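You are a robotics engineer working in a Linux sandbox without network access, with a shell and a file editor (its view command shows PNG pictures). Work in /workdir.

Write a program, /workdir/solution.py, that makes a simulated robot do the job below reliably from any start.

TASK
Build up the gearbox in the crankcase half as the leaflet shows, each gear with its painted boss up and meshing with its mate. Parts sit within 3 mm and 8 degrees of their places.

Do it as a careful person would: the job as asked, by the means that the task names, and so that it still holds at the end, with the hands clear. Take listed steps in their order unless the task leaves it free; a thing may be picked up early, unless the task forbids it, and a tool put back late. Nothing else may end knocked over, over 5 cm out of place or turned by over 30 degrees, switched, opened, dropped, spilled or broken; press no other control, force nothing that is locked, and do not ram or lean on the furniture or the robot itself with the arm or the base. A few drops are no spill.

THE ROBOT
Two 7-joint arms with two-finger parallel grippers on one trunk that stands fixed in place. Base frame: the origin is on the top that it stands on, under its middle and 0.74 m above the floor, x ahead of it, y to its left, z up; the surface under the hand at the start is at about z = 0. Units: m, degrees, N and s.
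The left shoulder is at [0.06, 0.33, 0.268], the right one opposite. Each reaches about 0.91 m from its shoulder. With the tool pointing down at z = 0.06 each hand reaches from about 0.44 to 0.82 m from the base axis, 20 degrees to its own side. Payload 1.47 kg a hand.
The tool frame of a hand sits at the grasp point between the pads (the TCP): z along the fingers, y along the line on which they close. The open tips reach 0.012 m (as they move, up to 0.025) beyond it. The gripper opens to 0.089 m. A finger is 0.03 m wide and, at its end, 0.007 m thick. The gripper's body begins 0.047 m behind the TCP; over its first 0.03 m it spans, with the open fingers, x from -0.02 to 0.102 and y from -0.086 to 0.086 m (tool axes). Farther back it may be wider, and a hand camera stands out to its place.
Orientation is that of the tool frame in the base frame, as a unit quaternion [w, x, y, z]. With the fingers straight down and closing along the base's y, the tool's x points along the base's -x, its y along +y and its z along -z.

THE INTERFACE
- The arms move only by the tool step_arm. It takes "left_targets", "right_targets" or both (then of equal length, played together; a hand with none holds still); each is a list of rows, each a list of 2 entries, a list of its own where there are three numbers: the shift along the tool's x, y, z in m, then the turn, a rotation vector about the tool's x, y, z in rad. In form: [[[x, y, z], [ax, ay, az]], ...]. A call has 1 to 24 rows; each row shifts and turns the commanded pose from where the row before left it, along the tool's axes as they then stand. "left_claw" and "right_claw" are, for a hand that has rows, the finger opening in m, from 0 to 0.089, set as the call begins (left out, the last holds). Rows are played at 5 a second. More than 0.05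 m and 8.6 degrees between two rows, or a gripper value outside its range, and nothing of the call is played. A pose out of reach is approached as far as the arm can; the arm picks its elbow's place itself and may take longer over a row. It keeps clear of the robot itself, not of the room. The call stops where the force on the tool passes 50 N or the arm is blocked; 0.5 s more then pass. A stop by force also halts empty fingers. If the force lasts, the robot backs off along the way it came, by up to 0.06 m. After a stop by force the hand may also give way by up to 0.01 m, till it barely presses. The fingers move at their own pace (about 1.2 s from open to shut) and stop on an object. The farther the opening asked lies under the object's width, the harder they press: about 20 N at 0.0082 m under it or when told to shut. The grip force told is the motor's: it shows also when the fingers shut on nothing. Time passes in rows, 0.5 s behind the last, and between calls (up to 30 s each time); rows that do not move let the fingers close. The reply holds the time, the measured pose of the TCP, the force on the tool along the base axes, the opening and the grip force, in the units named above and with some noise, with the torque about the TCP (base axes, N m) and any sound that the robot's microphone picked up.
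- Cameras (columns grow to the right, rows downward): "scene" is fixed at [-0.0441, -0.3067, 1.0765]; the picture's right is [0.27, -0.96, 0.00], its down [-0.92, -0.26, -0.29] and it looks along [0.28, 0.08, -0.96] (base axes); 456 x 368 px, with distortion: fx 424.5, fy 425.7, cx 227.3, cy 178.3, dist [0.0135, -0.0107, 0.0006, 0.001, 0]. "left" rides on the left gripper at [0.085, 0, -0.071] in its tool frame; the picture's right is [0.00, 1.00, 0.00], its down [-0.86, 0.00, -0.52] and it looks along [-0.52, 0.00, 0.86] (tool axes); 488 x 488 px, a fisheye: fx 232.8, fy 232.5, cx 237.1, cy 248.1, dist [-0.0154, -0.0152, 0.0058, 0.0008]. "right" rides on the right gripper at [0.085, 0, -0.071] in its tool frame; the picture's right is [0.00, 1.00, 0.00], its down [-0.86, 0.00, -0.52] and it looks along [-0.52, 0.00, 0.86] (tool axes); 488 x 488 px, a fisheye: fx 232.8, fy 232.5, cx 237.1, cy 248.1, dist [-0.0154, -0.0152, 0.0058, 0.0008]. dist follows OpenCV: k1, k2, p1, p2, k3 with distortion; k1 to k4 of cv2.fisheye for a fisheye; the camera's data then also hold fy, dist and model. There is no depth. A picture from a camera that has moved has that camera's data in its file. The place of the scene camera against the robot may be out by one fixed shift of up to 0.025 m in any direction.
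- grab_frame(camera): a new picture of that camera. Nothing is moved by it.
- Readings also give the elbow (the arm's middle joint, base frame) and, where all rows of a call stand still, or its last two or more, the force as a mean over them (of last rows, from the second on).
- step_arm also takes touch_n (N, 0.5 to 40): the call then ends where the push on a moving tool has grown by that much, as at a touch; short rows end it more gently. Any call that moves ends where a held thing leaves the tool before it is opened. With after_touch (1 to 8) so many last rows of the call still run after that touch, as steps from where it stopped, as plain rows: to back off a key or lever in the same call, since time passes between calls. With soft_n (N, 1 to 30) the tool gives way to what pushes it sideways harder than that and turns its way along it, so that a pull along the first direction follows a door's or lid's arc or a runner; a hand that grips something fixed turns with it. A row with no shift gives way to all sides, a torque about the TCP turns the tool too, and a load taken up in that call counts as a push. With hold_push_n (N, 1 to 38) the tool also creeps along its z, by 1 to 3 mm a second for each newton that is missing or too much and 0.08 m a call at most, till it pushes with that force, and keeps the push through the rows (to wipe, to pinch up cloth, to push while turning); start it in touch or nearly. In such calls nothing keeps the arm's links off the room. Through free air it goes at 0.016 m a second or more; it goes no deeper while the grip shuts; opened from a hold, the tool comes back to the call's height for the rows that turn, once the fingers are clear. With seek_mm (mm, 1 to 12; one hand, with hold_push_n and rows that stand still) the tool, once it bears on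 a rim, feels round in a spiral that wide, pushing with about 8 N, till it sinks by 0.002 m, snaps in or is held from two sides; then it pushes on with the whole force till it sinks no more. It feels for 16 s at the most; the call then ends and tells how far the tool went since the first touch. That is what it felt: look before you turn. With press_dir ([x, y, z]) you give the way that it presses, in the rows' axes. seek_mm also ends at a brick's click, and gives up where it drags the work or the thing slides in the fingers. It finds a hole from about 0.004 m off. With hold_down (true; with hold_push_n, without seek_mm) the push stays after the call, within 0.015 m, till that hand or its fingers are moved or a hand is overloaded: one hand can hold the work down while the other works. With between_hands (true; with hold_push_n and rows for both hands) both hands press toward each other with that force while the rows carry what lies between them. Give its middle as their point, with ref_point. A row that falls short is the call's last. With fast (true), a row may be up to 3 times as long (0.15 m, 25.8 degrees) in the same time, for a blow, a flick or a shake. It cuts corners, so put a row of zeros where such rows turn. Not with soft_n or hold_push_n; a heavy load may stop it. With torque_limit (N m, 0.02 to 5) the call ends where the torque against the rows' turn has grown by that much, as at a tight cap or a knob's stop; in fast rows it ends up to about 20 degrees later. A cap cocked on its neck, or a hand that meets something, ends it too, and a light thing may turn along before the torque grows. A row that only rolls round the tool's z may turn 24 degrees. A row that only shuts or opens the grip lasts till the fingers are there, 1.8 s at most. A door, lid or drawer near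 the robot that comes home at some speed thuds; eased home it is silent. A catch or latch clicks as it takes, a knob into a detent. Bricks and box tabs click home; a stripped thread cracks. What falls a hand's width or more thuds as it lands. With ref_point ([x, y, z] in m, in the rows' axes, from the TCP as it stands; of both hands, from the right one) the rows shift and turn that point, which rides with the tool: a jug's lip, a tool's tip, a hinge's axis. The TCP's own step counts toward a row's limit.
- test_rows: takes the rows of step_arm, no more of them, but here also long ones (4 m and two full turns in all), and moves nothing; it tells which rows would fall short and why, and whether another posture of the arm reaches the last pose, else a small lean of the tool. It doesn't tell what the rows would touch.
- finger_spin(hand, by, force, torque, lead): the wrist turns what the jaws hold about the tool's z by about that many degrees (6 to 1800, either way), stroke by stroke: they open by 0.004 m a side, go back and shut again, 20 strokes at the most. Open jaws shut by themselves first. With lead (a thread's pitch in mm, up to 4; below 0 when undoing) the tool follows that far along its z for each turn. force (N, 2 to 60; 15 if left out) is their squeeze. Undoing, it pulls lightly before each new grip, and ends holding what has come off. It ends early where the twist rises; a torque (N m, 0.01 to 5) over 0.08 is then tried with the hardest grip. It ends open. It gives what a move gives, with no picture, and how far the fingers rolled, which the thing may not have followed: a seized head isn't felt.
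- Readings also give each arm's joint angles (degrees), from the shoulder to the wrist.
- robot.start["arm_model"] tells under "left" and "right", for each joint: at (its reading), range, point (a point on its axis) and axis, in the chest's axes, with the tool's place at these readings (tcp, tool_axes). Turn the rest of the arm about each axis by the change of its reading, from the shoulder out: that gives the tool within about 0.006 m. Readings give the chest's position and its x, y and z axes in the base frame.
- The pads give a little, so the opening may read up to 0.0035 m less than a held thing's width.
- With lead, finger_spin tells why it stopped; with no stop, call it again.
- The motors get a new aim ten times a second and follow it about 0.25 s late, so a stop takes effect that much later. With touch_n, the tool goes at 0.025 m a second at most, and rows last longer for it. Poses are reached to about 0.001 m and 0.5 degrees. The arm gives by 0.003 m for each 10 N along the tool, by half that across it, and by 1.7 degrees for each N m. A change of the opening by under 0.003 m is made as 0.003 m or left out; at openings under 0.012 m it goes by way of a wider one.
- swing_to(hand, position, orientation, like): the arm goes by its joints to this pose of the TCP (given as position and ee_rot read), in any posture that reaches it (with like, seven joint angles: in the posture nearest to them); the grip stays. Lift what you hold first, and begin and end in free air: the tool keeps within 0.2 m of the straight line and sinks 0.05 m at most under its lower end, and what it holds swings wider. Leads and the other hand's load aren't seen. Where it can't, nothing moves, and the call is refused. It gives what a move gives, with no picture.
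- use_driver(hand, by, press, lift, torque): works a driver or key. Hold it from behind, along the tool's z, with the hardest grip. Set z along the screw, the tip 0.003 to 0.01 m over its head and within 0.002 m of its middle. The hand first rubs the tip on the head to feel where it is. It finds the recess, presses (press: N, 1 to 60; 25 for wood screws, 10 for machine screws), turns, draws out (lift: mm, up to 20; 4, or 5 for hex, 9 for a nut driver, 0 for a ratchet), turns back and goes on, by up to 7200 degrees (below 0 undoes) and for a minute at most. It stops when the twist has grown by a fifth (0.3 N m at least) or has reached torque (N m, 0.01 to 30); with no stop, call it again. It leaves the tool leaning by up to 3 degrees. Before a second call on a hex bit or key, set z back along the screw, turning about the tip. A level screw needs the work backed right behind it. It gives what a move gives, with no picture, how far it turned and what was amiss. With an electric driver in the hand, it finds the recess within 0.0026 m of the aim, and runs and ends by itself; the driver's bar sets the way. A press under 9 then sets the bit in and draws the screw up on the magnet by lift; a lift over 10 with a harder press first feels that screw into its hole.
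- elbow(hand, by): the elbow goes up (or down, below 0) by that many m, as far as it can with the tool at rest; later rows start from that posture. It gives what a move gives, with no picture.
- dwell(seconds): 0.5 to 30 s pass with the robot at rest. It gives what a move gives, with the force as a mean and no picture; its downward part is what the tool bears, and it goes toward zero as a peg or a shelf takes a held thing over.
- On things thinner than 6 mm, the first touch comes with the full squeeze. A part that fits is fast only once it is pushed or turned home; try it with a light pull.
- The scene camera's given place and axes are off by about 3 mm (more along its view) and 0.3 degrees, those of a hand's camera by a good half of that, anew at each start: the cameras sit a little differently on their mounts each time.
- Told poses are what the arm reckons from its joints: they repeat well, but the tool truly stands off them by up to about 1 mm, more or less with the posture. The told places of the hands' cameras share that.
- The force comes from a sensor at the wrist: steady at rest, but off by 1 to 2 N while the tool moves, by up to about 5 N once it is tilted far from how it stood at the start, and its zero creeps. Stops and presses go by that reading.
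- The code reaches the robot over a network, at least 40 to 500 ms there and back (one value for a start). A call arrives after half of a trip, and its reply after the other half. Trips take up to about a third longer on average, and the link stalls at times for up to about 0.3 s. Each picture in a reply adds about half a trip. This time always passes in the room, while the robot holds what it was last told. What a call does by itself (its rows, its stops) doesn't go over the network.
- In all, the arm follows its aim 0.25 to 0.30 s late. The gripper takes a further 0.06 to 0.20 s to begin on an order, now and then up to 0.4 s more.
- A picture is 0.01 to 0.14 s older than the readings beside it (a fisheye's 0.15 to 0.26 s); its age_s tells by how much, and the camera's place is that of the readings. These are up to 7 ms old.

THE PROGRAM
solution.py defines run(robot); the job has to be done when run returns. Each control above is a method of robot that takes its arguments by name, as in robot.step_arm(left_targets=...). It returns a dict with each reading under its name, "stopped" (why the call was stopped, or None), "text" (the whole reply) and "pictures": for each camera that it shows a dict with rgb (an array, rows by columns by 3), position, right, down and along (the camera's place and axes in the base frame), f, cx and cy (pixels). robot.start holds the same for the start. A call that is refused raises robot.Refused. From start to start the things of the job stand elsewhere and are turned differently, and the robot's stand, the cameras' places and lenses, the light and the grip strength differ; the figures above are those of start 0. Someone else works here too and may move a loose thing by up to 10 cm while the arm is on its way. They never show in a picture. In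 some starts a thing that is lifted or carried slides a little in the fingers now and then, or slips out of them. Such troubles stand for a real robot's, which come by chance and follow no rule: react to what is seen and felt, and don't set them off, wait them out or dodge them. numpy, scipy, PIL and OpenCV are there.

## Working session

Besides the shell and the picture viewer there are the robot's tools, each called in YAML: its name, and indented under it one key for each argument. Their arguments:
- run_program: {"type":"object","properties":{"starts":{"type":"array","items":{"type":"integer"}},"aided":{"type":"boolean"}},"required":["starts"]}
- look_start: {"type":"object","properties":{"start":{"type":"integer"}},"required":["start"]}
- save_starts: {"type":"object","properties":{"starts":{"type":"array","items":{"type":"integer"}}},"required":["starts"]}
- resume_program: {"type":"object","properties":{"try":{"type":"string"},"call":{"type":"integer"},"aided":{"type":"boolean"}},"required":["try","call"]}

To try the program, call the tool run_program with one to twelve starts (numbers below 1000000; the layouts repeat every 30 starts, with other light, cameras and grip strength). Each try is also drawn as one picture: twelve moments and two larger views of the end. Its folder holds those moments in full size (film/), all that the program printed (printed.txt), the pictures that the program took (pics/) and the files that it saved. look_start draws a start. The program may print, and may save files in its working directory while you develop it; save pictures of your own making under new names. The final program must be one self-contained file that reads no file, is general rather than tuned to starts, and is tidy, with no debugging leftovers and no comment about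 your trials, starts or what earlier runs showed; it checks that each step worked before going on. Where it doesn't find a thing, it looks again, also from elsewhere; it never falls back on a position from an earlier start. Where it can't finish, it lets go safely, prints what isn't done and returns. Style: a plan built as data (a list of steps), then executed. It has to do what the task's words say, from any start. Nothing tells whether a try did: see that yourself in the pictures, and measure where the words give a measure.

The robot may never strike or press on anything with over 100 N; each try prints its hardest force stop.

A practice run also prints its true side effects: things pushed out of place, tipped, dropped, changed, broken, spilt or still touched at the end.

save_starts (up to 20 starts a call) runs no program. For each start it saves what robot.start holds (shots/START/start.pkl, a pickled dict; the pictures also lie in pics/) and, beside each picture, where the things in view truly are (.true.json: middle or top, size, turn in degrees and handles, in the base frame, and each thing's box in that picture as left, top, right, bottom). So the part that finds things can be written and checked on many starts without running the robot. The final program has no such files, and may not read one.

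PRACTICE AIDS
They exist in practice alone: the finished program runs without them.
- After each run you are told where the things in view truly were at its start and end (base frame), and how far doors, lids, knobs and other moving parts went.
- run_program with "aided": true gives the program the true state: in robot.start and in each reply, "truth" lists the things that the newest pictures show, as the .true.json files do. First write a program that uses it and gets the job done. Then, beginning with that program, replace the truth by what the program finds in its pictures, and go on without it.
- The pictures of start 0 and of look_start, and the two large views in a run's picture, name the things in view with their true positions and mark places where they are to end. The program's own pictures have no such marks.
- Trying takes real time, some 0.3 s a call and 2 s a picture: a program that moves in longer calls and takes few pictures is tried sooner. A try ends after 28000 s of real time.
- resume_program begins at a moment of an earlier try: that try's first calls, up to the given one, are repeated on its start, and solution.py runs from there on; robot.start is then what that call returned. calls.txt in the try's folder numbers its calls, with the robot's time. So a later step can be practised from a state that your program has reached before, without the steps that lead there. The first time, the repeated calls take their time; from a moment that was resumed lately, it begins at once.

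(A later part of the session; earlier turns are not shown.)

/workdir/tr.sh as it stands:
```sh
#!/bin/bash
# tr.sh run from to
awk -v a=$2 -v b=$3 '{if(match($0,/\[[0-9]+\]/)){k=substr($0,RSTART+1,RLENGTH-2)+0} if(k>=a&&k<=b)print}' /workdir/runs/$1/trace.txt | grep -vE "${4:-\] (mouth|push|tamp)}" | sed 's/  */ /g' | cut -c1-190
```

run_program:
  starts: [157,7,37,67,22,52,142,16,23,10,59,4]
  aided: true

```text
start 157: the program ran to its end; ended at 984 s after 518 calls; force stops 0; side effects: none; picture: runs/042_start157/film.png
truly, at the start (base frame, m): shaft bearing middle [0.203, 0.383, 0.018], turned 157.0 degrees; shaft bearing middle [0.186, 0.141, 0.018], turned -110.0 degrees; main shaft middle [0.365, 0.317, 0.064], turned 81.0 degrees; lay shaft middle [0.411, 0.285, 0.065], turned -90.0 degrees; white marked lay gear middle [0.416, -0.176, 0.02], turned 11.0 degrees; red marked main gear middle [0.367, 0.222, 0.02], turned 26.0 degrees; red marked lay gear middle [0.3, -0.312, 0.02], turned -10.0 degrees; yellow marked main gear middle [0.302, 0.291, 0.02], turned -114.0 degrees; yellow marked lay gear middle [0.308, -0.18, 0.02], turned -90.0 degrees; blue marked main gear middle [0.333, 0.385, 0.02], turned -90.0 degrees; blue marked lay gear middle [0.287, -0.243, 0.02], turned -92.0 degrees; thrust washer middle [0.248, 0.24, 0.021], turned -90.0 degrees; thrust washer middle [0.248, 0.3, 0.021], turned -90.0 degrees; shift drum middle [0.264, 0.369, 0.058], turned 119.0 degrees; kick start spindle middle [0.311, 0.22, 0.026], turned -89.0 degrees; oil strainer middle [0.193, -0.18, 0.029], turned -90.0 degrees
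truly, at the end (base frame, m): shaft bearing middle [0.319, 0.047, 0.056], turned -150.0 degrees; main shaft middle [0.319, 0.047, 0.09], turned 44.0 degrees; lay shaft middle [0.319, 0.005, 0.09], turned -141.0 degrees; white marked lay gear middle [0.319, 0.004, 0.071], turned -13.0 degrees; red marked lay gear middle [0.319, 0.004, 0.087], turned 56.0 degrees; yellow marked lay gear middle [0.319, 0.005, 0.103], turned -8.0 degrees; blue marked main gear middle [0.319, 0.047, 0.119], turned -177.0 degrees; blue marked lay gear middle [0.319, 0.005, 0.119], turned -28.0 degrees; thrust washer middle [0.32, 0.046, 0.128], turned -94.0 degrees; thrust washer middle [0.319, 0.004, 0.128], turned -99.0 degrees; shift drum middle [0.379, 0.029, 0.084], turned 92.0 degrees; kick start spindle middle [0.307, -0.054, 0.082], turned 29.0 degrees; oil strainer middle [0.263, 0.04, 0.053], turned -90.0 degrees; hollow dowel middle [0.245, -0.062, 0.06], turned 132.0 degrees; hollow dowel middle [0.394, 0.135, 0.06], turned -69.0 degrees; blue work shirt middle [0.316, 0.586, 0.048], its own corners (two of the hem, then the upper outer ends) [[0.309, 0.68, 0.008], [0.336, 0.575, 0.006], [0.187, 0.667, 0.016], [0.377, 0.655, 0.005]], the middle of its top edge [0.283, 0.475, 0.008], 12% lying open
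[448] near dowel (picture 10): the left arm falls short
[518] The gearbox is built up.
[518] sim 984 cpu 89 mem 279

start 7: the program ran to its end; ended at 979 s after 514 calls; force stops 0; side effects: none; picture: runs/042_start7/film.png
truly, at the start (base frame, m): shaft bearing middle [0.203, 0.383, 0.018], turned 157.0 degrees; shaft bearing middle [0.186, 0.141, 0.018], turned -110.0 degrees; main shaft middle [0.365, 0.317, 0.064], turned 81.0 degrees; lay shaft middle [0.411, 0.285, 0.065], turned -90.0 degrees; white marked lay gear middle [0.416, -0.176, 0.02], turned 11.0 degrees; red marked main gear middle [0.367, 0.222, 0.02], turned 26.0 degrees; red marked lay gear middle [0.3, -0.312, 0.02], turned -10.0 degrees; yellow marked main gear middle [0.302, 0.291, 0.02], turned -114.0 degrees; yellow marked lay gear middle [0.308, -0.18, 0.02], turned -90.0 degrees; blue marked main gear middle [0.333, 0.385, 0.02], turned -90.0 degrees; blue marked lay gear middle [0.287, -0.243, 0.02], turned -92.0 degrees; thrust washer middle [0.248, 0.24, 0.021], turned -90.0 degrees; thrust washer middle [0.248, 0.3, 0.021], turned -90.0 degrees; shift drum middle [0.264, 0.369, 0.058], turned 119.0 degrees; kick start spindle middle [0.311, 0.22, 0.026], turned -89.0 degrees; oil strainer middle [0.193, -0.18, 0.029], turned -90.0 degrees
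truly, at the end (base frame, m): shaft bearing middle [0.319, 0.047, 0.056], turned -65.0 degrees; main shaft middle [0.319, 0.047, 0.09], turned -2.0 degrees; lay shaft middle [0.319, 0.005, 0.09], turned -140.0 degrees; white marked lay gear middle [0.319, 0.005, 0.071], turned 28.0 degrees; red marked main gear middle [0.32, 0.047, 0.087], turned -31.0 degrees; red marked lay gear middle [0.319, 0.005, 0.087], turned 63.0 degrees; yellow marked lay gear middle [0.319, 0.005, 0.103], turned -32.0 degrees; blue marked main gear middle [0.319, 0.047, 0.119], turned 177.0 degrees; blue marked lay gear middle [0.319, 0.005, 0.119], turned -21.0 degrees; thrust washer middle [0.32, 0.047, 0.128], turned -94.0 degrees; thrust washer middle [0.319, 0.005, 0.128], turned -93.0 degrees; shift drum middle [0.379, 0.029, 0.084], turned 92.0 degrees; kick start spindle middle [0.307, -0.053, 0.082], turned 37.0 degrees; oil strainer middle [0.263, 0.04, 0.053], turned -90.0 degrees; hollow dowel middle [0.245, -0.062, 0.06], turned -141.0 degrees; hollow dowel middle [0.393, 0.135, 0.06], turned -71.0 degrees
[431] near dowel (picture 10): something is not where it was
[514] The gearbox is built up.
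[514] sim 979 cpu 90 mem 278

start 37: the program ran to its end; ended at 1235 s after 642 calls; force stops 0; side effects: none; picture: runs/042_start37/film.png
truly, at the start (base frame, m): shaft bearing middle [0.203, 0.383, 0.018], turned 157.0 degrees; shaft bearing middle [0.186, 0.141, 0.018], turned -110.0 degrees; main shaft middle [0.365, 0.317, 0.064], turned 81.0 degrees; lay shaft middle [0.411, 0.285, 0.065], turned -90.0 degrees; white marked lay gear middle [0.416, -0.176, 0.02], turned 11.0 degrees; red marked main gear middle [0.367, 0.222, 0.02], turned 26.0 degrees; red marked lay gear middle [0.3, -0.312, 0.02], turned -10.0 degrees; yellow marked main gear middle [0.302, 0.291, 0.02], turned -114.0 degrees; yellow marked lay gear middle [0.308, -0.18, 0.02], turned -90.0 degrees; blue marked main gear middle [0.333, 0.385, 0.02], turned -90.0 degrees; blue marked lay gear middle [0.287, -0.243, 0.02], turned -92.0 degrees; thrust washer middle [0.248, 0.24, 0.021], turned -90.0 degrees; thrust washer middle [0.248, 0.3, 0.021], turned -90.0 degrees; shift drum middle [0.264, 0.369, 0.058], turned 119.0 degrees; kick start spindle middle [0.311, 0.22, 0.026], turned -89.0 degrees; oil strainer middle [0.193, -0.18, 0.029], turned -90.0 degrees
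truly, at the end (base frame, m): shaft bearing middle [0.319, 0.047, 0.056], turned -66.0 degrees; main shaft middle [0.319, 0.047, 0.09], turned -3.0 degrees; lay shaft middle [0.319, 0.005, 0.09], turned -139.0 degrees; white marked lay gear middle [0.319, 0.004, 0.071], turned 18.0 degrees; red marked main gear middle [0.319, 0.046, 0.087], turned -48.0 degrees; red marked lay gear middle [0.32, 0.004, 0.087], turned 62.0 degrees; yellow marked lay gear middle [0.32, 0.005, 0.103], turned -12.0 degrees; blue marked main gear middle [0.32, 0.046, 0.119], turned -179.0 degrees; blue marked lay gear middle [0.319, 0.004, 0.119], turned -29.0 degrees; thrust washer middle [0.32, 0.046, 0.128], turned -100.0 degrees; thrust washer middle [0.32, 0.004, 0.128], turned -107.0 degrees; shift drum middle [0.379, 0.029, 0.084], turned 89.0 degrees; kick start spindle middle [0.307, -0.054, 0.082], turned 13.0 degrees; oil strainer middle [0.263, 0.04, 0.053], turned -90.0 degrees; hollow dowel middle [0.245, -0.062, 0.06], turned -140.0 degrees; hollow dowel middle [0.394, 0.135, 0.06], turned -60.0 degrees
[390] kick start spindle (picture 9): it slipped out of the fingers
[406] kick start spindle (picture 9): the fingers met something
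[414] kick start spindle (picture 9): the fingers met something
[426] kick start spindle (picture 9): the fingers met something
[435] kick start spindle (picture 9): the fingers met something
[445] kick start spindle (picture 9): the fingers met something
[453] kick start spindle (picture 9): the fingers met something
[464] kick start spindle (picture 9): the fingers met something
[472] kick start spindle (picture 9): the fingers met something
[482] kick start spindle (picture 9): the fingers met something
[490] kick start spindle (picture 9): the fingers met something
[557] near dowel (picture 10): something is not where it was
[642] The gearbox is built up.
[642] sim 1235 cpu 129 mem 337

start 67: the program ran to its end; ended at 987 s after 486 calls; force stops 0; side effects: none; picture: runs/042_start67/film.png
truly, at the start (base frame, m): shaft bearing middle [0.203, 0.383, 0.018], turned 157.0 degrees; shaft bearing middle [0.186, 0.141, 0.018], turned -110.0 degrees; main shaft middle [0.365, 0.317, 0.064], turned 81.0 degrees; lay shaft middle [0.411, 0.285, 0.065], turned -90.0 degrees; white marked lay gear middle [0.416, -0.176, 0.02], turned 11.0 degrees; red marked main gear middle [0.367, 0.222, 0.02], turned 26.0 degrees; red marked lay gear middle [0.3, -0.312, 0.02], turned -10.0 degrees; yellow marked main gear middle [0.302, 0.291, 0.02], turned -114.0 degrees; yellow marked lay gear middle [0.308, -0.18, 0.02], turned -90.0 degrees; blue marked main gear middle [0.333, 0.385, 0.02], turned -90.0 degrees; blue marked lay gear middle [0.287, -0.243, 0.02], turned -92.0 degrees; thrust washer middle [0.248, 0.24, 0.021], turned -90.0 degrees; thrust washer middle [0.248, 0.3, 0.021], turned -90.0 degrees; shift drum middle [0.264, 0.369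, 0.058], turned 119.0 degrees; kick start spindle middle [0.311, 0.22, 0.026], turned -89.0 degrees; oil strainer middle [0.193, -0.18, 0.029], turned -90.0 degrees
truly, at the end (base frame, m): main shaft middle [0.319, 0.047, 0.09], turned 41.0 degrees; lay shaft middle [0.319, 0.005, 0.09], turned -133.0 degrees; white marked lay gear middle [0.319, 0.005, 0.071], turned -1.0 degrees; red marked main gear middle [0.319, 0.047, 0.087], turned -81.0 degrees; red marked lay gear middle [0.319, 0.005, 0.087], turned 80.0 degrees; yellow marked main gear middle [0.319, 0.047, 0.103], turned 180.0 degrees; yellow marked lay gear middle [0.319, 0.005, 0.103], turned -17.0 degrees; blue marked main gear middle [0.319, 0.047, 0.119], turned 178.0 degrees; blue marked lay gear middle [0.319, 0.005, 0.119], turned -20.0 degrees; thrust washer middle [0.319, 0.046, 0.128], turned -92.0 degrees; thrust washer middle [0.319, 0.005, 0.128], turned -93.0 degrees; shift drum middle [0.379, 0.029, 0.084], turned 90.0 degrees; kick start spindle middle [0.307, -0.053, 0.082], turned 29.0 degrees; oil strainer middle [0.263, 0.04, 0.053], turned -90.0 degrees; hollow dowel middle [0.393, 0.135, 0.06], turned -78.0 degrees; blue work shirt middle [0.316, 0.586, 0.048], its own corners (two of the hem, then the upper outer ends) [[0.309, 0.68, 0.008], [0.336, 0.575, 0.006], [0.187, 0.667, 0.016], [0.377, 0.655, 0.005]], the middle of its top edge [0.283, 0.475, 0.008], 12% lying open
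[486] The gearbox is built up.
[486] sim 987 cpu 82 mem 274

start 22: the program ran to its end; ended at 986 s after 472 calls; force stops 0; side effects: none; picture: runs/042_start22/film.png
truly, at the start (base frame, m): shaft bearing middle [0.189, 0.282, 0.018], turned 32.0 degrees; shaft bearing middle [0.247, 0.424, 0.018], turned -122.0 degrees; main shaft middle [0.42, 0.378, 0.064], turned -53.0 degrees; lay shaft middle [0.462, 0.335, 0.065], turned -90.0 degrees; white marked lay gear middle [0.455, -0.108, 0.02], turned 151.0 degrees; red marked main gear middle [0.344, 0.352, 0.02], turned 99.0 degrees; red marked lay gear middle [0.438, -0.238, 0.02], turned 54.0 degrees; yellow marked main gear middle [0.315, 0.412, 0.02], turned 111.0 degrees; yellow marked lay gear middle [0.303, -0.089, 0.02], turned 18.0 degrees; blue marked main gear middle [0.383, 0.435, 0.02], turned -90.0 degrees; blue marked lay gear middle [0.354, -0.182, 0.02], turned 170.0 degrees; thrust washer middle [0.298, 0.29, 0.021], turned -90.0 degrees; thrust washer middle [0.298, 0.35, 0.021], turned -90.0 degrees; shift drum middle [0.331, 0.276, 0.058], turned -75.0 degrees; kick start spindle middle [0.515, 0.355, 0.044], turned -123.0 degrees; oil strainer middle [0.243, -0.13, 0.029], turned -90.0 degrees
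truly, at the end (base frame, m): shaft bearing middle [0.369, 0.097, 0.056], turned 131.0 degrees; main shaft middle [0.37, 0.097, 0.09], turned -93.0 degrees; lay shaft middle [0.37, 0.055, 0.09], turned -140.0 degrees; white marked lay gear middle [0.37, 0.055, 0.071], turned 139.0 degrees; red marked main gear middle [0.369, 0.097, 0.087], turned 10.0 degrees; red marked lay gear middle [0.37, 0.055, 0.087], turned 112.0 degrees; yellow marked main gear middle [0.369, 0.097, 0.103], turned 4.0 degrees; yellow marked lay gear middle [0.37, 0.055, 0.103], turned 82.0 degrees; blue marked main gear middle [0.369, 0.097, 0.119], turned -169.0 degrees; blue marked lay gear middle [0.37, 0.055, 0.119], turned -135.0 degrees; thrust washer middle [0.37, 0.055, 0.128], turned -103.0 degrees; thrust washer middle [0.37, 0.097, 0.128], turned 109.0 degrees; shift drum middle [0.43, 0.079, 0.084], turned -75.0 degrees; kick start spindle middle [0.357, -0.003, 0.082], turned 155.0 degrees; oil strainer middle [0.314, 0.09, 0.053], turned -90.0 degrees; hollow dowel middle [0.444, 0.185, 0.06], turned -51.0 degrees
[472] The gearbox is built up.
[472] sim 986 cpu 78 mem 278

start 52: the program ran to its end; ended at 1057 s after 473 calls; force stops 0; side effects: none; picture: runs/042_start52/film.png
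truly, at the start (base frame, m): shaft bearing middle [0.189, 0.282, 0.018], turned 32.0 degrees; shaft bearing middle [0.247, 0.424, 0.018], turned -122.0 degrees; main shaft middle [0.42, 0.378, 0.064], turned -53.0 degrees; lay shaft middle [0.462, 0.335, 0.065], turned -90.0 degrees; white marked lay gear middle [0.455, -0.108, 0.02], turned 151.0 degrees; red marked main gear middle [0.344, 0.352, 0.02], turned 99.0 degrees; red marked lay gear middle [0.438, -0.238, 0.02], turned 54.0 degrees; yellow marked main gear middle [0.315, 0.412, 0.02], turned 111.0 degrees; yellow marked lay gear middle [0.303, -0.089, 0.02], turned 18.0 degrees; blue marked main gear middle [0.383, 0.435, 0.02], turned -90.0 degrees; blue marked lay gear middle [0.354, -0.182, 0.02], turned 170.0 degrees; thrust washer middle [0.298, 0.29, 0.021], turned -90.0 degrees; thrust washer middle [0.298, 0.35, 0.021], turned -90.0 degrees; shift drum middle [0.331, 0.276, 0.058], turned -75.0 degrees; kick start spindle middle [0.515, 0.355, 0.044], turned -123.0 degrees; oil strainer middle [0.243, -0.13, 0.029], turned -90.0 degrees
truly, at the end (base frame, m): shaft bearing middle [0.369, 0.097, 0.056], turned 123.0 degrees; main shaft middle [0.369, 0.097, 0.09], turned -90.0 degrees; lay shaft middle [0.369, 0.055, 0.09], turned -142.0 degrees; white marked lay gear middle [0.369, 0.055, 0.071], turned 137.0 degrees; red marked main gear middle [0.369, 0.097, 0.087], turned -18.0 degrees; red marked lay gear middle [0.369, 0.055, 0.087], turned 138.0 degrees; yellow marked main gear middle [0.369, 0.097, 0.103], turned 6.0 degrees; yellow marked lay gear middle [0.37, 0.055, 0.103], turned 83.0 degrees; blue marked main gear middle [0.369, 0.097, 0.119], turned -170.0 degrees; blue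 marked lay gear middle [0.37, 0.055, 0.119], turned -98.0 degrees; thrust washer middle [0.369, 0.055, 0.128], turned -102.0 degrees; thrust washer middle [0.369, 0.096, 0.128], turned 103.0 degrees; shift drum middle [0.429, 0.078, 0.084], turned -72.0 degrees; kick start spindle middle [0.357, -0.003, 0.082], turned 155.0 degrees; oil strainer middle [0.313, 0.09, 0.053], turned -90.0 degrees; hollow dowel middle [0.444, 0.184, 0.06], turned -47.0 degrees
[473] The gearbox is built up.
[473] sim 1057 cpu 73 mem 275

start 142: the program ran to its end; ended at 870 s after 463 calls; force stops 0; side effects: none; picture: runs/042_start142/film.png
truly, at the start (base frame, m): shaft bearing middle [0.189, 0.282, 0.018], turned 32.0 degrees; shaft bearing middle [0.247, 0.424, 0.018], turned -122.0 degrees; main shaft middle [0.42, 0.378, 0.064], turned -53.0 degrees; lay shaft middle [0.462, 0.335, 0.065], turned -90.0 degrees; white marked lay gear middle [0.455, -0.108, 0.02], turned 151.0 degrees; red marked main gear middle [0.344, 0.352, 0.02], turned 99.0 degrees; red marked lay gear middle [0.438, -0.238, 0.02], turned 54.0 degrees; yellow marked main gear middle [0.315, 0.412, 0.02], turned 111.0 degrees; yellow marked lay gear middle [0.303, -0.089, 0.02], turned 18.0 degrees; blue marked main gear middle [0.383, 0.435, 0.02], turned -90.0 degrees; blue marked lay gear middle [0.354, -0.182, 0.02], turned 170.0 degrees; thrust washer middle [0.298, 0.29, 0.021], turned -90.0 degrees; thrust washer middle [0.298, 0.35, 0.021], turned -90.0 degrees; shift drum middle [0.331, 0.276, 0.058], turned -75.0 degrees; kick start spindle middle [0.515, 0.355, 0.044], turned -123.0 degrees; oil strainer middle [0.243, -0.13, 0.029], turned -90.0 degrees
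truly, at the end (base frame, m): shaft bearing middle [0.369, 0.097, 0.056], turned 125.0 degrees; main shaft middle [0.369, 0.097, 0.09], turned -91.0 degrees; lay shaft middle [0.37, 0.055, 0.09], turned -149.0 degrees; white marked lay gear middle [0.37, 0.055, 0.071], turned 138.0 degrees; red marked main gear middle [0.369, 0.097, 0.087], turned -24.0 degrees; red marked lay gear middle [0.369, 0.055, 0.087], turned 142.0 degrees; yellow marked main gear middle [0.369, 0.097, 0.103], turned 18.0 degrees; yellow marked lay gear middle [0.369, 0.055, 0.103], turned 85.0 degrees; blue marked main gear middle [0.369, 0.097, 0.119], turned -179.0 degrees; blue marked lay gear middle [0.37, 0.055, 0.119], turned -105.0 degrees; thrust washer middle [0.369, 0.055, 0.128], turned -103.0 degrees; thrust washer middle [0.37, 0.097, 0.128], turned 109.0 degrees; shift drum middle [0.43, 0.079, 0.084], turned -66.0 degrees; kick start spindle middle [0.357, -0.003, 0.082], turned 157.0 degrees; oil strainer middle [0.313, 0.09, 0.053], turned -90.0 degrees; hollow dowel middle [0.444, 0.184, 0.06], turned -48.0 degrees
[463] The gearbox is built up.
[463] sim 870 cpu 77 mem 278

start 16: the program ran to its end; ended at 964 s after 485 calls; force stops 0; side effects: none; picture: runs/042_start16/film.png
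truly, at the start (base frame, m): shaft bearing middle [0.148, 0.208, 0.006], turned -150.0 degrees; shaft bearing middle [0.198, 0.272, 0.018], turned 108.0 degrees; main shaft middle [0.461, 0.135, 0.065], turned -90.0 degrees; lay shaft middle [0.461, 0.185, 0.065], turned -90.0 degrees; white marked lay gear middle [0.458, -0.278, 0.02], turned 96.0 degrees; red marked main gear middle [0.514, 0.3, 0.014], turned -64.0 degrees; red marked lay gear middle [0.501, -0.382, 0.019], turned 161.0 degrees; yellow marked main gear middle [0.385, 0.232, 0.02], turned 166.0 degrees; yellow marked lay gear middle [0.358, -0.28, 0.02], turned -90.0 degrees; blue marked main gear middle [0.35, 0.299, 0.02], turned -96.0 degrees; blue marked lay gear middle [0.347, -0.363, 0.02], turned -81.0 degrees; thrust washer middle [0.298, 0.14, 0.021], turned -90.0 degrees; thrust washer middle [0.298, 0.2, 0.021], turned -90.0 degrees; shift drum middle [0.327, 0.194, 0.058], turned 106.0 degrees; kick start spindle middle [0.579, 0.234, 0.014], turned 95.0 degrees; oil strainer middle [0.243, -0.28, 0.029], turned -90.0 degrees
truly, at the end (base frame, m): shaft bearing middle [0.369, -0.053, 0.056], turned -170.0 degrees; main shaft middle [0.369, -0.053, 0.09], turned -107.0 degrees; lay shaft middle [0.369, -0.095, 0.09], turned -123.0 degrees; white marked lay gear middle [0.37, -0.095, 0.071], turned 177.0 degrees; red marked main gear middle [0.369, -0.053, 0.087], turned 174.0 degrees; red marked lay gear middle [0.37, -0.095, 0.087], turned -81.0 degrees; yellow marked main gear middle [0.37, -0.053, 0.103], turned 116.0 degrees; yellow marked lay gear middle [0.369, -0.095, 0.103], turned -13.0 degrees; blue marked main gear middle [0.369, -0.053, 0.119], turned -74.0 degrees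; blue marked lay gear middle [0.369, -0.095, 0.119], turned 11.0 degrees; thrust washer middle [0.369, -0.054, 0.128], turned -91.0 degrees; thrust washer middle [0.369, -0.095, 0.128], turned -100.0 degrees; shift drum middle [0.429, -0.071, 0.084], turned 39.0 degrees; kick start spindle middle [0.357, -0.153, 0.082], turned 93.0 degrees; oil strainer middle [0.313, -0.06, 0.053], turned -90.0 degrees; hollow dowel middle [0.444, 0.035, 0.06], turned 31.0 degrees
[158] red main gear (picture 5): it is not where it was
[485] The gearbox is built up.
[485] sim 964 cpu 100 mem 274

start 23: the program ran to its end; ended at 949 s after 474 calls; force stops 0; side effects: none; picture: runs/042_start23/film.png
truly, at the start (base frame, m): shaft bearing middle [0.122, 0.043, 0.006], turned -140.0 degrees; shaft bearing middle [0.074, 0.159, 0.006], turned -35.0 degrees; main shaft middle [0.408, 0.367, 0.064], turned 29.0 degrees; lay shaft middle [0.462, 0.285, 0.065], turned -90.0 degrees; white marked lay gear middle [0.436, -0.184, 0.02], turned -2.0 degrees; red marked main gear middle [0.383, 0.235, 0.02], turned -90.0 degrees; red marked lay gear middle [0.448, -0.275, 0.02], turned -90.0 degrees; yellow marked main gear middle [0.36, 0.31, 0.02], turned 117.0 degrees; yellow marked lay gear middle [0.345, -0.203, 0.02], turned 114.0 degrees; blue marked main gear middle [0.33, 0.402, 0.02], turned -163.0 degrees; blue marked lay gear middle [0.358, -0.275, 0.02], turned -90.0 degrees; thrust washer middle [0.298, 0.24, 0.021], turned -90.0 degrees; thrust washer middle [0.298, 0.3, 0.021], turned -90.0 degrees; shift drum middle [0.511, 0.292, 0.046], turned -35.0 degrees; kick start spindle middle [0.583, 0.364, 0.014], turned 92.0 degrees; oil strainer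 middle [0.243, -0.18, 0.029], turned -90.0 degrees
truly, at the end (base frame, m): shaft bearing middle [0.369, 0.047, 0.056], turned -109.0 degrees; main shaft middle [0.369, 0.047, 0.09], turned -17.0 degrees; lay shaft middle [0.369, 0.005, 0.09], turned -139.0 degrees; white marked lay gear middle [0.369, 0.004, 0.071], turned -11.0 degrees; red marked lay gear middle [0.37, 0.005, 0.087], turned -23.0 degrees; yellow marked lay gear middle [0.369, 0.005, 0.103], turned 172.0 degrees; blue marked main gear middle [0.369, 0.047, 0.119], turned 48.0 degrees; blue marked lay gear middle [0.369, 0.005, 0.119], turned 20.0 degrees; thrust washer middle [0.369, 0.047, 0.128], turned -100.0 degrees; thrust washer middle [0.369, 0.005, 0.128], turned -102.0 degrees; shift drum middle [0.429, 0.029, 0.084], turned -42.0 degrees; kick start spindle middle [0.357, -0.053, 0.082], turned 139.0 degrees; oil strainer middle [0.313, 0.04, 0.053], turned -90.0 degrees; hollow dowel middle [0.444, 0.135, 0.06], turned 172.0 degrees; hollow dowel middle [0.295, -0.061, 0.06], turned -135.0 degrees; blue work shirt middle [0.321, 0.584, 0.047], its own corners (two of the hem, then the upper outer ends) [[0.318, 0.678, 0.008], [0.339, 0.572, 0.006], [0.196, 0.672, 0.016], [0.385, 0.649, 0.005]], the middle of its top edge [0.28, 0.475, 0.008], 12% lying open
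[148] white lay gear (picture 4): it slipped out of the fingers
[474] The gearbox is built up.
[474] sim 949 cpu 73 mem 274

start 10: the program ran to its end; ended at 1182 s after 559 calls; force stops 0; side effects: none; picture: runs/042_start10/film.png
truly, at the start (base frame, m): shaft bearing middle [0.125, -0.089, 0.012], turned -46.0 degrees; shaft bearing middle [0.21, 0.311, 0.018], turned 45.0 degrees; main shaft middle [0.411, 0.185, 0.065], turned -90.0 degrees; lay shaft middle [0.411, 0.235, 0.065], turned -90.0 degrees; white marked lay gear middle [0.398, -0.23, 0.02], turned -90.0 degrees; red marked main gear middle [0.3, 0.19, 0.02], turned -75.0 degrees; red marked lay gear middle [0.417, -0.315, 0.02], turned 121.0 degrees; yellow marked main gear middle [0.333, 0.26, 0.02], turned -90.0 degrees; yellow marked lay gear middle [0.314, -0.187, 0.02], turned 86.0 degrees; blue marked main gear middle [0.333, 0.335, 0.02], turned -90.0 degrees; blue marked lay gear middle [0.307, -0.366, 0.02], turned -148.0 degrees; thrust washer middle [0.248, 0.19, 0.021], turned -90.0 degrees; thrust washer middle [0.248, 0.25, 0.021], turned -90.0 degrees; shift drum middle [0.46, 0.275, 0.046], turned 127.0 degrees; kick start spindle middle [0.273, 0.259, 0.056], turned 73.0 degrees; oil strainer middle [0.193, -0.23, 0.029], turned -90.0 degrees
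truly, at the end (base frame, m): shaft bearing middle [0.319, -0.003, 0.056], turned 60.0 degrees; main shaft middle [0.319, -0.003, 0.09], turned -106.0 degrees; lay shaft middle [0.319, -0.045, 0.09], turned -132.0 degrees; white marked lay gear middle [0.319, -0.045, 0.071], turned -111.0 degrees; red marked lay gear middle [0.319, -0.045, 0.087], turned -170.0 degrees; yellow marked lay gear middle [0.319, -0.046, 0.103], turned 149.0 degrees; blue marked main gear middle [0.319, -0.003, 0.119], turned -65.0 degrees; blue marked lay gear middle [0.319, -0.045, 0.119], turned -65.0 degrees; thrust washer middle [0.319, -0.004, 0.128], turned -94.0 degrees; thrust washer middle [0.319, -0.045, 0.128], turned -96.0 degrees; shift drum middle [0.379, -0.022, 0.084], turned 124.0 degrees; kick start spindle middle [0.307, -0.103, 0.082], turned 24.0 degrees; oil strainer middle [0.263, -0.01, 0.053], turned 90.0 degrees; hollow dowel middle [0.244, -0.111, 0.06], turned -120.0 degrees; hollow dowel middle [0.393, 0.085, 0.06], turned -84.0 degrees; blue work shirt middle [0.236, 0.538, 0.048], its own corners (two of the hem, then the upper outer ends) [[0.235, 0.633, 0.008], [0.254, 0.526, 0.006], [0.112, 0.628, 0.016], [0.301, 0.602, 0.005]], the middle of its top edge [0.194, 0.43, 0.008], 12% lying open
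[124] lay shaft (picture 3): it is caught on something
[152] white lay gear (picture 4): it is not where it was
[177] white lay gear (picture 4): it slipped out of the fingers
[287] yellow lay gear (picture 6): it slipped out of the fingers
[312] yellow lay gear (picture 6): it slipped out of the fingers
[559] The gearbox is built up.
[559] sim 1182 cpu 95 mem 273

start 59: the program ran to its end; ended at 964 s after 512 calls; force stops 0; side effects: none; picture: runs/042_start59/film.png
truly, at the start (base frame, m): shaft bearing middle [0.135, 0.032, 0.006], turned -55.0 degrees; shaft bearing middle [0.21, 0.162, 0.018], turned 55.0 degrees; main shaft middle [0.385, 0.119, 0.064], turned -173.0 degrees; lay shaft middle [0.462, 0.185, 0.065], turned -90.0 degrees; white marked lay gear middle [0.448, -0.28, 0.02], turned -90.0 degrees; red marked main gear middle [0.515, 0.226, 0.014], turned -10.0 degrees; red marked lay gear middle [0.488, -0.415, 0.02], turned -53.0 degrees; yellow marked main gear middle [0.404, 0.206, 0.02], turned -20.0 degrees; yellow marked lay gear middle [0.358, -0.28, 0.02], turned -90.0 degrees; blue marked main gear middle [0.33, 0.304, 0.02], turned 143.0 degrees; blue marked lay gear middle [0.402, -0.369, 0.02], turned -149.0 degrees; thrust washer middle [0.298, 0.14, 0.021], turned -90.0 degrees; thrust washer middle [0.298, 0.2, 0.021], turned -90.0 degrees; shift drum middle [0.312, 0.16, 0.058], turned 2.0 degrees; kick start spindle middle [0.387, 0.303, 0.026], turned 93.0 degrees; oil strainer middle [0.243, -0.28, 0.029], turned -90.0 degrees
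truly, at the end (base frame, m): shaft bearing middle [0.369, -0.053, 0.056], turned -22.0 degrees; main shaft middle [0.369, -0.053, 0.09], turned 102.0 degrees; lay shaft middle [0.369, -0.095, 0.09], turned -121.0 degrees; white marked lay gear middle [0.37, -0.095, 0.071], turned 8.0 degrees; red marked main gear middle [0.37, -0.053, 0.087], turned -39.0 degrees; red marked lay gear middle [0.369, -0.095, 0.087], turned 32.0 degrees; yellow marked main gear middle [0.369, -0.053, 0.103], turned -48.0 degrees; yellow marked lay gear middle [0.369, -0.095, 0.103], turned -11.0 degrees; blue marked main gear middle [0.369, -0.053, 0.119], turned 163.0 degrees; blue marked lay gear middle [0.369, -0.095, 0.119], turned -55.0 degrees; thrust washer middle [0.369, -0.095, 0.128], turned -87.0 degrees; thrust washer middle [0.369, -0.053, 0.128], turned -124.0 degrees; shift drum middle [0.429, -0.071, 0.084], turned 13.0 degrees; kick start spindle middle [0.357, -0.153, 0.082], turned 134.0 degrees; oil strainer middle [0.313, -0.06, 0.053], turned -90.0 degrees; hollow dowel middle [0.295, -0.161, 0.06], turned -1.0 degrees
[336] lay shaft's thrust washer (picture 8): it slipped out of the fingers
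[475] oil strainer (picture 10): the fingers met something
[483] oil strainer (picture 10): the fingers met something
[512] The gearbox is built up.
[512] sim 964 cpu 105 mem 283

start 4: the program ran to its end; ended at 1018 s after 534 calls; force stops 0; side effects: none; picture: runs/042_start4/film.png
truly, at the start (base frame, m): shaft bearing middle [0.166, 0.019, 0.018], turned -53.0 degrees; shaft bearing middle [0.247, 0.333, 0.018], turned 20.0 degrees; main shaft middle [0.461, 0.28, 0.052], turned 126.0 degrees; lay shaft middle [0.411, 0.185, 0.065], turned -90.0 degrees; white marked lay gear middle [0.398, -0.28, 0.02], turned -90.0 degrees; red marked main gear middle [0.373, 0.147, 0.02], turned 167.0 degrees; red marked lay gear middle [0.441, -0.406, 0.02], turned -98.0 degrees; yellow marked main gear middle [0.333, 0.21, 0.02], turned -89.0 degrees; yellow marked lay gear middle [0.308, -0.28, 0.02], turned -90.0 degrees; blue marked main gear middle [0.333, 0.285, 0.02], turned -90.0 degrees; blue marked lay gear middle [0.308, -0.375, 0.02], turned -90.0 degrees; thrust washer middle [0.248, 0.14, 0.021], turned -90.0 degrees; thrust washer middle [0.248, 0.201, 0.021], turned -91.0 degrees; shift drum middle [0.321, 0.177, 0.029], turned 82.0 degrees; kick start spindle middle [0.411, 0.288, 0.062], turned -90.0 degrees; oil strainer middle [0.193, -0.28, 0.029], turned -90.0 degrees
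truly, at the end (base frame, m): shaft bearing middle [0.319, -0.053, 0.056], turned -87.0 degrees; main shaft middle [0.319, -0.053, 0.09], turned 78.0 degrees; lay shaft middle [0.319, -0.095, 0.09], turned -126.0 degrees; white marked lay gear middle [0.32, -0.095, 0.071], turned -17.0 degrees; red marked lay gear middle [0.319, -0.095, 0.087], turned -12.0 degrees; yellow marked lay gear middle [0.319, -0.095, 0.103], turned -12.0 degrees; blue marked main gear middle [0.32, -0.053, 0.119], turned -122.0 degrees; blue marked lay gear middle [0.319, -0.095, 0.119], turned 20.0 degrees; thrust washer middle [0.32, -0.053, 0.128], turned -84.0 degrees; thrust washer middle [0.319, -0.095, 0.128], turned -87.0 degrees; shift drum middle [0.379, -0.071, 0.084], turned 135.0 degrees; kick start spindle middle [0.307, -0.153, 0.082], turned -158.0 degrees; oil strainer middle [0.263, -0.06, 0.053], turned 90.0 degrees; hollow dowel middle [0.245, -0.161, 0.06], turned 81.0 degrees; hollow dowel middle [0.394, 0.035, 0.06], turned -171.0 degrees; blue work shirt middle [0.312, 0.497, 0.048], its own corners (two of the hem, then the upper outer ends) [[0.304, 0.592, 0.008], [0.331, 0.486, 0.006], [0.182, 0.578, 0.016], [0.372, 0.566, 0.005]], the middle of its top edge [0.277, 0.386, 0.008], 12% lying open
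[190] red main gear (picture 5): it slipped out of the fingers
[534] The gearbox is built up.
[534] sim 1018 cpu 98 mem 291
```

```bash
cd /workdir && ./tr.sh 042_start37 375 520; echo; ./tr.sh 042_start59 465 500; echo; ./tr.sh 042_start157 425 500; grep -H -E "clear|LEANT" runs/042*/trace.txt | cut -c1-150; grep -H -E "down \[" runs/042*/trace.txt | cut -c1-150
```

```text
 [377] seat rise 1 sc 0.56 at0 0.56 share 0.98 true d[ 0.1 -0.9 0.1] t0
== [379] carry t704 kick start spindle seat right cost 8.1 grip w14,52.0,90,-4.5,180 at [ 79. -197. 26.] lean 0 tilt 90 twist -26>93
 [383] inspect [ 0.7 0.4 -0. ] tilt 90.0 score 0.71 0.74 was 0.61 true d[ 0.7 -0.4 -0. ] t90
 [386] closed gap 13.4 force 27.6 off [-0.3 -0. -0. ]
 ! 389 stopped in row 11 (right hand): the held thing left the tool; the commanded pose is now the measured one
 snd 389 heard: thud
>>> [390] kick start spindle (picture 9): it slipped out of the fingers
 [398] locate kick start spindle 0.64 [ 395. -107. 26.] t90 true d[ 1.3 -0.3 0. ] t90
== [399] carry t741 kick start spindle seat right cost 7.6 grip w14,54.0,90,-10.0,180 at [ 76. -154. 26.] lean 0 tilt 90 twist -22>92
 [403] inspect [-0.3 0.1 -0. ] tilt 90.0 score 0.67 0.71 was 0.64 true d[ 0.9 -0.1 0. ] t90
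>>> [406] kick start spindle (picture 9): the fingers met something
== [407] carry t761 kick start spindle seat right cost 7.9 grip w14,52.0,90,-4.5,180 at [ 76. -154. 26.] lean 10 tilt 90 twist -28>93
 [411] inspect [-0.1 0.2 0. ] tilt 90.0 score 0.69 0.70 was 0.64 true d[0.9 0.1 0. ] t90
>>> [414] kick start spindle (picture 9): the fingers met something
== [417] carry t785 kick start spindle seat left cost 8.0 grip w14,54.0,90,-10.0,180 at [ 76. -153. 26.] lean 0 tilt 90 twist 61>106
 [423] inspect [0. 0.4 0. ] tilt 90.0 score 0.69 0.69 was 0.64 true d[0.9 0.5 0. ] t90
>>> [426] kick start spindle (picture 9): the fingers met something
== [427] carry t802 kick start spindle seat left cost 8.3 grip w14,52.0,90,-4.5,180 at [ 76. -153. 26.] lean 10 tilt 90 twist 59>106
 [432] inspect [-0.2 -0. 0. ] tilt 90.0 score 0.68 0.66 was 0.64 true d[0.7 0.5 0. ] t90
>>> [435] kick start spindle (picture 9): the fingers met something
== [438] carry t828 kick start spindle seat right cost 9.2 grip w14,54.0,90,-10.0,180 at [ 75. -153. 26.] lean 0 tilt 90 twist -21>92
 [442] inspect [ 0.7 -1.2 -0. ] tilt 90.0 score 0.69 0.67 was 0.64 true d[ 1.4 -0.7 0. ] t90
>>> [445] kick start spindle (picture 9): the fingers met something
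== [446] carry t842 kick start spindle seat right cost 9.9 grip w14,52.0,90,-4.5,180 at [ 76. -154. 26.] lean 10 tilt 90 twist -28>93
 [450] inspect [0.1 0.5 0. ] tilt 90.0 score 0.69 0.68 was 0.64 true d[ 1.5 -0.2 0. ] t90
>>> [453] kick start spindle (picture 9): the fingers met something
== [456] carry t865 kick start spindle seat left cost 10.2 grip w14,52.0,90,-4.5,180 at [ 76. -154. 26.] lean 10 tilt 90 twist 59>106
 [461] inspect [-0.2 0.2 -0. ] tilt 90.0 score 0.70 0.71 was 0.64 true d[ 1.3 -0. -0. ] t90
>>> [464] kick start spindle (picture 9): the fingers met something
== [465] carry t882 kick start spindle seat left cost 10.3 grip w14,54.0,90,-10.0,180 at [ 76. -154. 26.] lean 0 tilt 90 twist 61>106
 [469] inspect [ 0.1 -0. 0. ] tilt 90.0 score 0.70 0.71 was 0.64 true d[ 1.3 -0. -0. ] t90
>>> [472] kick start spindle (picture 9): the fingers met something
== [475] carry t906 kick start spindle seat right cost 11.6 grip w14,54.0,90,-10.0,180 at [ 76. -154. 26.] lean 0 tilt 90 twist -22>92
 [479] inspect [-0.4 -0.3 0. ] tilt 90.0 score 0.69 0.74 was 0.64 true d[ 1. -0.3 0. ] t90
>>> [482] kick start spindle (picture 9): the fingers met something
== [483] carry t920 kick start spindle seat right cost 12.0 grip w14,52.0,90,-4.5,180 at [ 76. -154. 26.] lean 10 tilt 90 twist -27>93
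 [487] inspect [ 0.2 -0.1 0. ] tilt 90.0 score 0.70 0.73 was 0.64 true d[ 1.2 -0.4 0. ] t90
>>> [490] kick start spindle (picture 9): the fingers met something
== [491] carry t935 kick start spindle ASIDE [ 1. 73. 235.] t68 right cost 7.6 grip w28,19.0,90,-5.0,180 at [ 76. -154. 26.] lean 10 tilt 90 twist -17>34
 [495] inspect [ 0.1 0.2 -0. ] tilt 90.0 score 0.72 0.76 was 0.64 true d[ 1.3 -0.2 -0. ] t90
 [498] closed gap 28.2 force 28.1 off [ 1. -0.6 -1.8]
 [502] held [-1.7 -0.1 1.6] tilt 1.6 sc 0.67 true d[-0.5 -0.4 -1.4] t68
 test: left hand would fall short: row 15, 16, 17, 18 (row 15: the arm would meet the other arm; short by 0.041 m and 14.0 degrees; no clear posture reaches the last pose from here; it does 
 test: left hand would fall short: row 16, 17, 18, 19 (row 16: the arm would meet the other arm; short by 0.034 m and 12.0 degrees; no clear posture reaches the last pose from here; it does 
 test: left hand would fall short: row 20 (row 20: the arm would meet the other arm; short by 0.016 m and 3.0 degrees; no clear posture reaches the last pose from here; it does with the tool
 test: left hand would fall short: row 15, 16, 17, 18 (row 15: the arm would meet the other arm; short by 0.04 m and 13.0 degrees; no clear posture reaches the last pose from here; it does w
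 test: left hand would fall short: row 14, 15, 16, 17, 18, 19 (row 14: the arm would meet the other arm; short by 0.014 m and 10.0 degrees; no clear posture reaches the last pose from here; 
 [510] held [ 1.6 -0. -1.4] tilt 0.9 sc 0.65 true d[-0.5 0.5 0.6] t68
== [510] carry t972 kick start spindle seat left cost 3.3 grip w14,54.0,45,10.0,0 at [ 1. 114. 251.] lean 62 tilt 69 twist -49>37
 [513] closed gap 14.1 force 27.8 off [-0.2 -0.2 -0.6]
 [520] held [-0.8 0. -0.6] tilt 0.6 sc 0.68 true d[ 0.1 -0.3 1.1] t0

 [465] seat rise -2 sc 0.49 at0 0.49 share 0.72 
 [467] seat rise 0 sc 0.56 at0 0.56 share 0.72 
== [468] carry t885 oil strainer seat right cost 2.3 grip w44,25.0,0,15.0,0 at [-128. -227. 29.] lean 0 tilt 0 twist -16>-47
 [472] inspect [ 1.2 -0.3 -0. ] tilt 0.0 score 0.81 0.85 was 0.74 true d[ 0.1 -0.6 0. ] t0
>>> [475] oil strainer (picture 10): the fingers met something
== [476] carry t895 oil strainer seat right cost 2.6 grip w44,18.0,0,15.0,0 at [-126. -227. 29.] lean 0 tilt 0 twist -16>-47
 [480] inspect [-0.1 0.1 -0. ] tilt 0.0 score 0.81 0.83 was 0.74 true d[-0. -0.5 0. ] t0
>>> [483] oil strainer (picture 10): the fingers met something
== [486] carry t912 oil strainer seat left cost 3.4 grip w44,25.0,0,15.0,0 at [-126. -227. 29.] lean 0 tilt 0 twist 73>57
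 [491] inspect [-1.2 0.2 -0. ] tilt 0.0 score 0.82 0.81 was 0.74 true d[-1.2 -0.3 -0. ] t0
 [494] closed gap 43.9 force 21.4 off [-0.2 -0. 0.7]
 [498] held [-0.3 0.2 0.2] tilt 0.4 sc 0.81 true d[-1.2 -0.5 0.1] t0

 [425] seat rise 0 sc 0.52 at0 0.52 share 0.72 
== [428] carry t801 dowel seat left cost 9.7 grip w10,12.5,90,-4.1,180 at [-192. -172. 5.] lean 0 tilt 90 twist -92>47
 [434] inspect [1. 2.2 0. ] tilt 90.0 score 0.77 0.73 was 0.62 
 [437] closed gap 9.6 force 28.1 off [-0.4 -0.7 1.2]
 [443] clear left False None [-74. -24. 165. 164. 46. -91. 10.]
 [444] clear left False raise_elbow [-74. -24. 164. 164. 46. -91. 10.]
 REFUSED swing_to it found no way there; nothing moved
 [448] clear left False unwind [ 3. -39. -28. 121. -17. 95. 19.]
>>> [448] near dowel (picture 10): the left arm falls short
 [452] held [ 0.2 -0.1 -0.8] tilt 0.3 sc 0.64 
== [461] carry t875 dowel seat right cost 10.0 grip w10,12.5,90,-4.1,180 at [-192. -172. 5.] lean 0 tilt 90 twist 108>110
 [466] inspect [ 0.1 -1.6 0. ] tilt 90.0 score 0.75 0.74 was 0.62 
 [469] closed gap 9.6 force 28.0 off [-0.1 0.5 1.2]
 [477] held [-0.9 0.2 0.1] tilt 0.1 sc 0.64 
 [480] down [ -8. 32. 12. 146. 67. 86. -175.] 147 left -0.5 F [-1.2 -0.4 0.6] xy [0.7 0.8]
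 [486] seat rise 0 sc 0.49 at0 0.49 share 0.72 
 [489] seat rise -1 sc 0.57 at0 0.57 share 0.72 
== [491] carry t930 oil strainer seat right cost 2.1 grip w44,25.0,0,15.0,0 at [-126. -226. 29.] lean 0 tilt 0 twist -48>-61
 [496] inspect [ 0.3 -0.2 -0. ] tilt 0.0 score 0.84 0.86 was 0.79 true d[-0.6 -0.7 0. ] t0
 [499] closed gap 43.9 force 27.6 off [-0.1 -0.8 0.2]
runs/042_start157/trace.txt:  [398] clear right True raise_elbow [ 175.   21. -131.  139.   26.   54.  -67.]
runs/042_start157/trace.txt:  [443] clear left False None [-74. -24. 165. 164.  46. -91.  10.]
runs/042_start157/trace.txt:  [444] clear left False raise_elbow [-74. -24. 164. 164.  46. -91.  10.]
runs/042_start157/trace.txt:  [448] clear left False unwind [  3. -39. -28. 121. -17.  95.  19.]
runs/042_start37/trace.txt:    test: left hand would fall short: row 15, 16, 17, 18 (row 15: the arm would meet the other arm; short by 0.041 m and 14
runs/042_start37/trace.txt:    test: left hand would fall short: row 16, 17, 18, 19 (row 16: the arm would meet the other arm; short by 0.034 m and 12
runs/042_start37/trace.txt:    test: left hand would fall short: row 20 (row 20: the arm would meet the other arm; short by 0.016 m and 3.0 degrees; n
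runs/042_start37/trace.txt:    test: left hand would fall short: row 15, 16, 17, 18 (row 15: the arm would meet the other arm; short by 0.04 m and 13.
runs/042_start37/trace.txt:    test: left hand would fall short: row 14, 15, 16, 17, 18, 19 (row 14: the arm would meet the other arm; short by 0.014 
runs/042_start37/trace.txt:  [560] clear left True raise_elbow [ 42. -11.  37. 128.   8.  60. -25.]
runs/042_start37/trace.txt:  [563] clear left True unwind [  3. -39. -28. 120. -17.  95.  19.]
runs/042_start37/trace.txt:  [570] clear left True raise_elbow [ 87.  -4.  -4. 124.  -0.  60. -55.]
runs/042_start37/trace.txt:  [573] clear left True unwind [  3. -39. -28. 121. -17.  94.  20.]
runs/042_start7/trace.txt:  [442] clear left True raise_elbow [ 42.  -7.  40. 125.   6.  61. -56.]
runs/042_start7/trace.txt:  [447] clear left True unwind [  3. -39. -28. 120. -17.  95.  19.]
runs/042_start142/trace.txt:  [427] down [   0.   33.   10.  143.   83.   86. -175.] 147 left -1.4 F [-1.5  0.4  1.9] xy [0.2 0.3]
runs/042_start157/trace.txt:  [390] down [  64.   33.  -58.  155.   99.  116. -171.] 195 left 15.6 F [-0.8  1.5 -0.4] xy [0.5 0.4]
runs/042_start157/trace.txt:  [480] down [  -8.   32.   12.  146.   67.   86. -175.] 147 left -0.5 F [-1.2 -0.4  0.6] xy [0.7 0.8]
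runs/042_start16/trace.txt:  [399] down [  71.   36.   15.  120. -104.   92.  154.] 179 left 16.8 F [ 0.3 -2.4 -2.5] xy [0.2 1.6]
runs/042_start22/trace.txt:  [425] down [  44.   38.  -32.  144.   95.  109. -175.] 149 left -1.1 F [0.  0.3 0.9] xy [-0.2 -0.1]
runs/042_start23/trace.txt:  [391] down [ 73.  35.  13. 121. -85. 100. 157.] 182 left 18.4 F [1.3 0.1 3. ] xy [-0.2  1.4]
runs/042_start37/trace.txt:  [601] down [  -3.   30.    6.  146.   68.   89. -176.] 155 left 5.9 F [ 0.7 -1.2  2.9] xy [ 0.9 -0.9]
runs/042_start4/trace.txt:  [439] down [  4.  20.   7. 126.  52.  76.  33.] 264 left 0.4 F [ 2.5  1.  -1.4] xy [-0.2 -0.3]
runs/042_start52/trace.txt:  [429] down [  37.   34.  -25.  144.   92.  104. -175.] 154 left 5.6 F [-0.3  0.3  0.4] xy [-0.3 -0.1]
runs/042_start59/trace.txt:  [394] down [ 59.  34. -38. 114.  84.  82.  39.] 256 left 0.4 F [ 0.2  0.4 -2.3] xy [-0.4  0.3]
runs/042_start59/trace.txt:  [419] down [ 14.  26. -12. 115.  37.  97.  21.] 280 left 0.9 F [-0.8  1.3  0. ] xy [ 1.  -0.8]
runs/042_start67/trace.txt:  [395] down [  14.   20.  -11.  154.   89.   94. -174.] 191 left 16.4 F [-0.6 -0.9 -1.9] xy [ 0.1 -0.1]
runs/042_start67/trace.txt:  [448] down [  -8.   33.   12.  145.   66.   86. -175.] 145 left -1.2 F [-3.5 -0.9 -0.1] xy [0.1 0.8]
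runs/042_start7/trace.txt:  [396] down [ -18.   25.   19.  153.   83.   84. -176.] 175 left 1.3 F [-1.5 -0.5 -5.2] xy [-0.2  0. ]
runs/042_start7/trace.txt:  [475] down [  -6.   33.   10.  145.   67.   87. -176.] 146 left -1.4 F [-5.5 -0.5 -2.7] xy [0.4 1.1]
```

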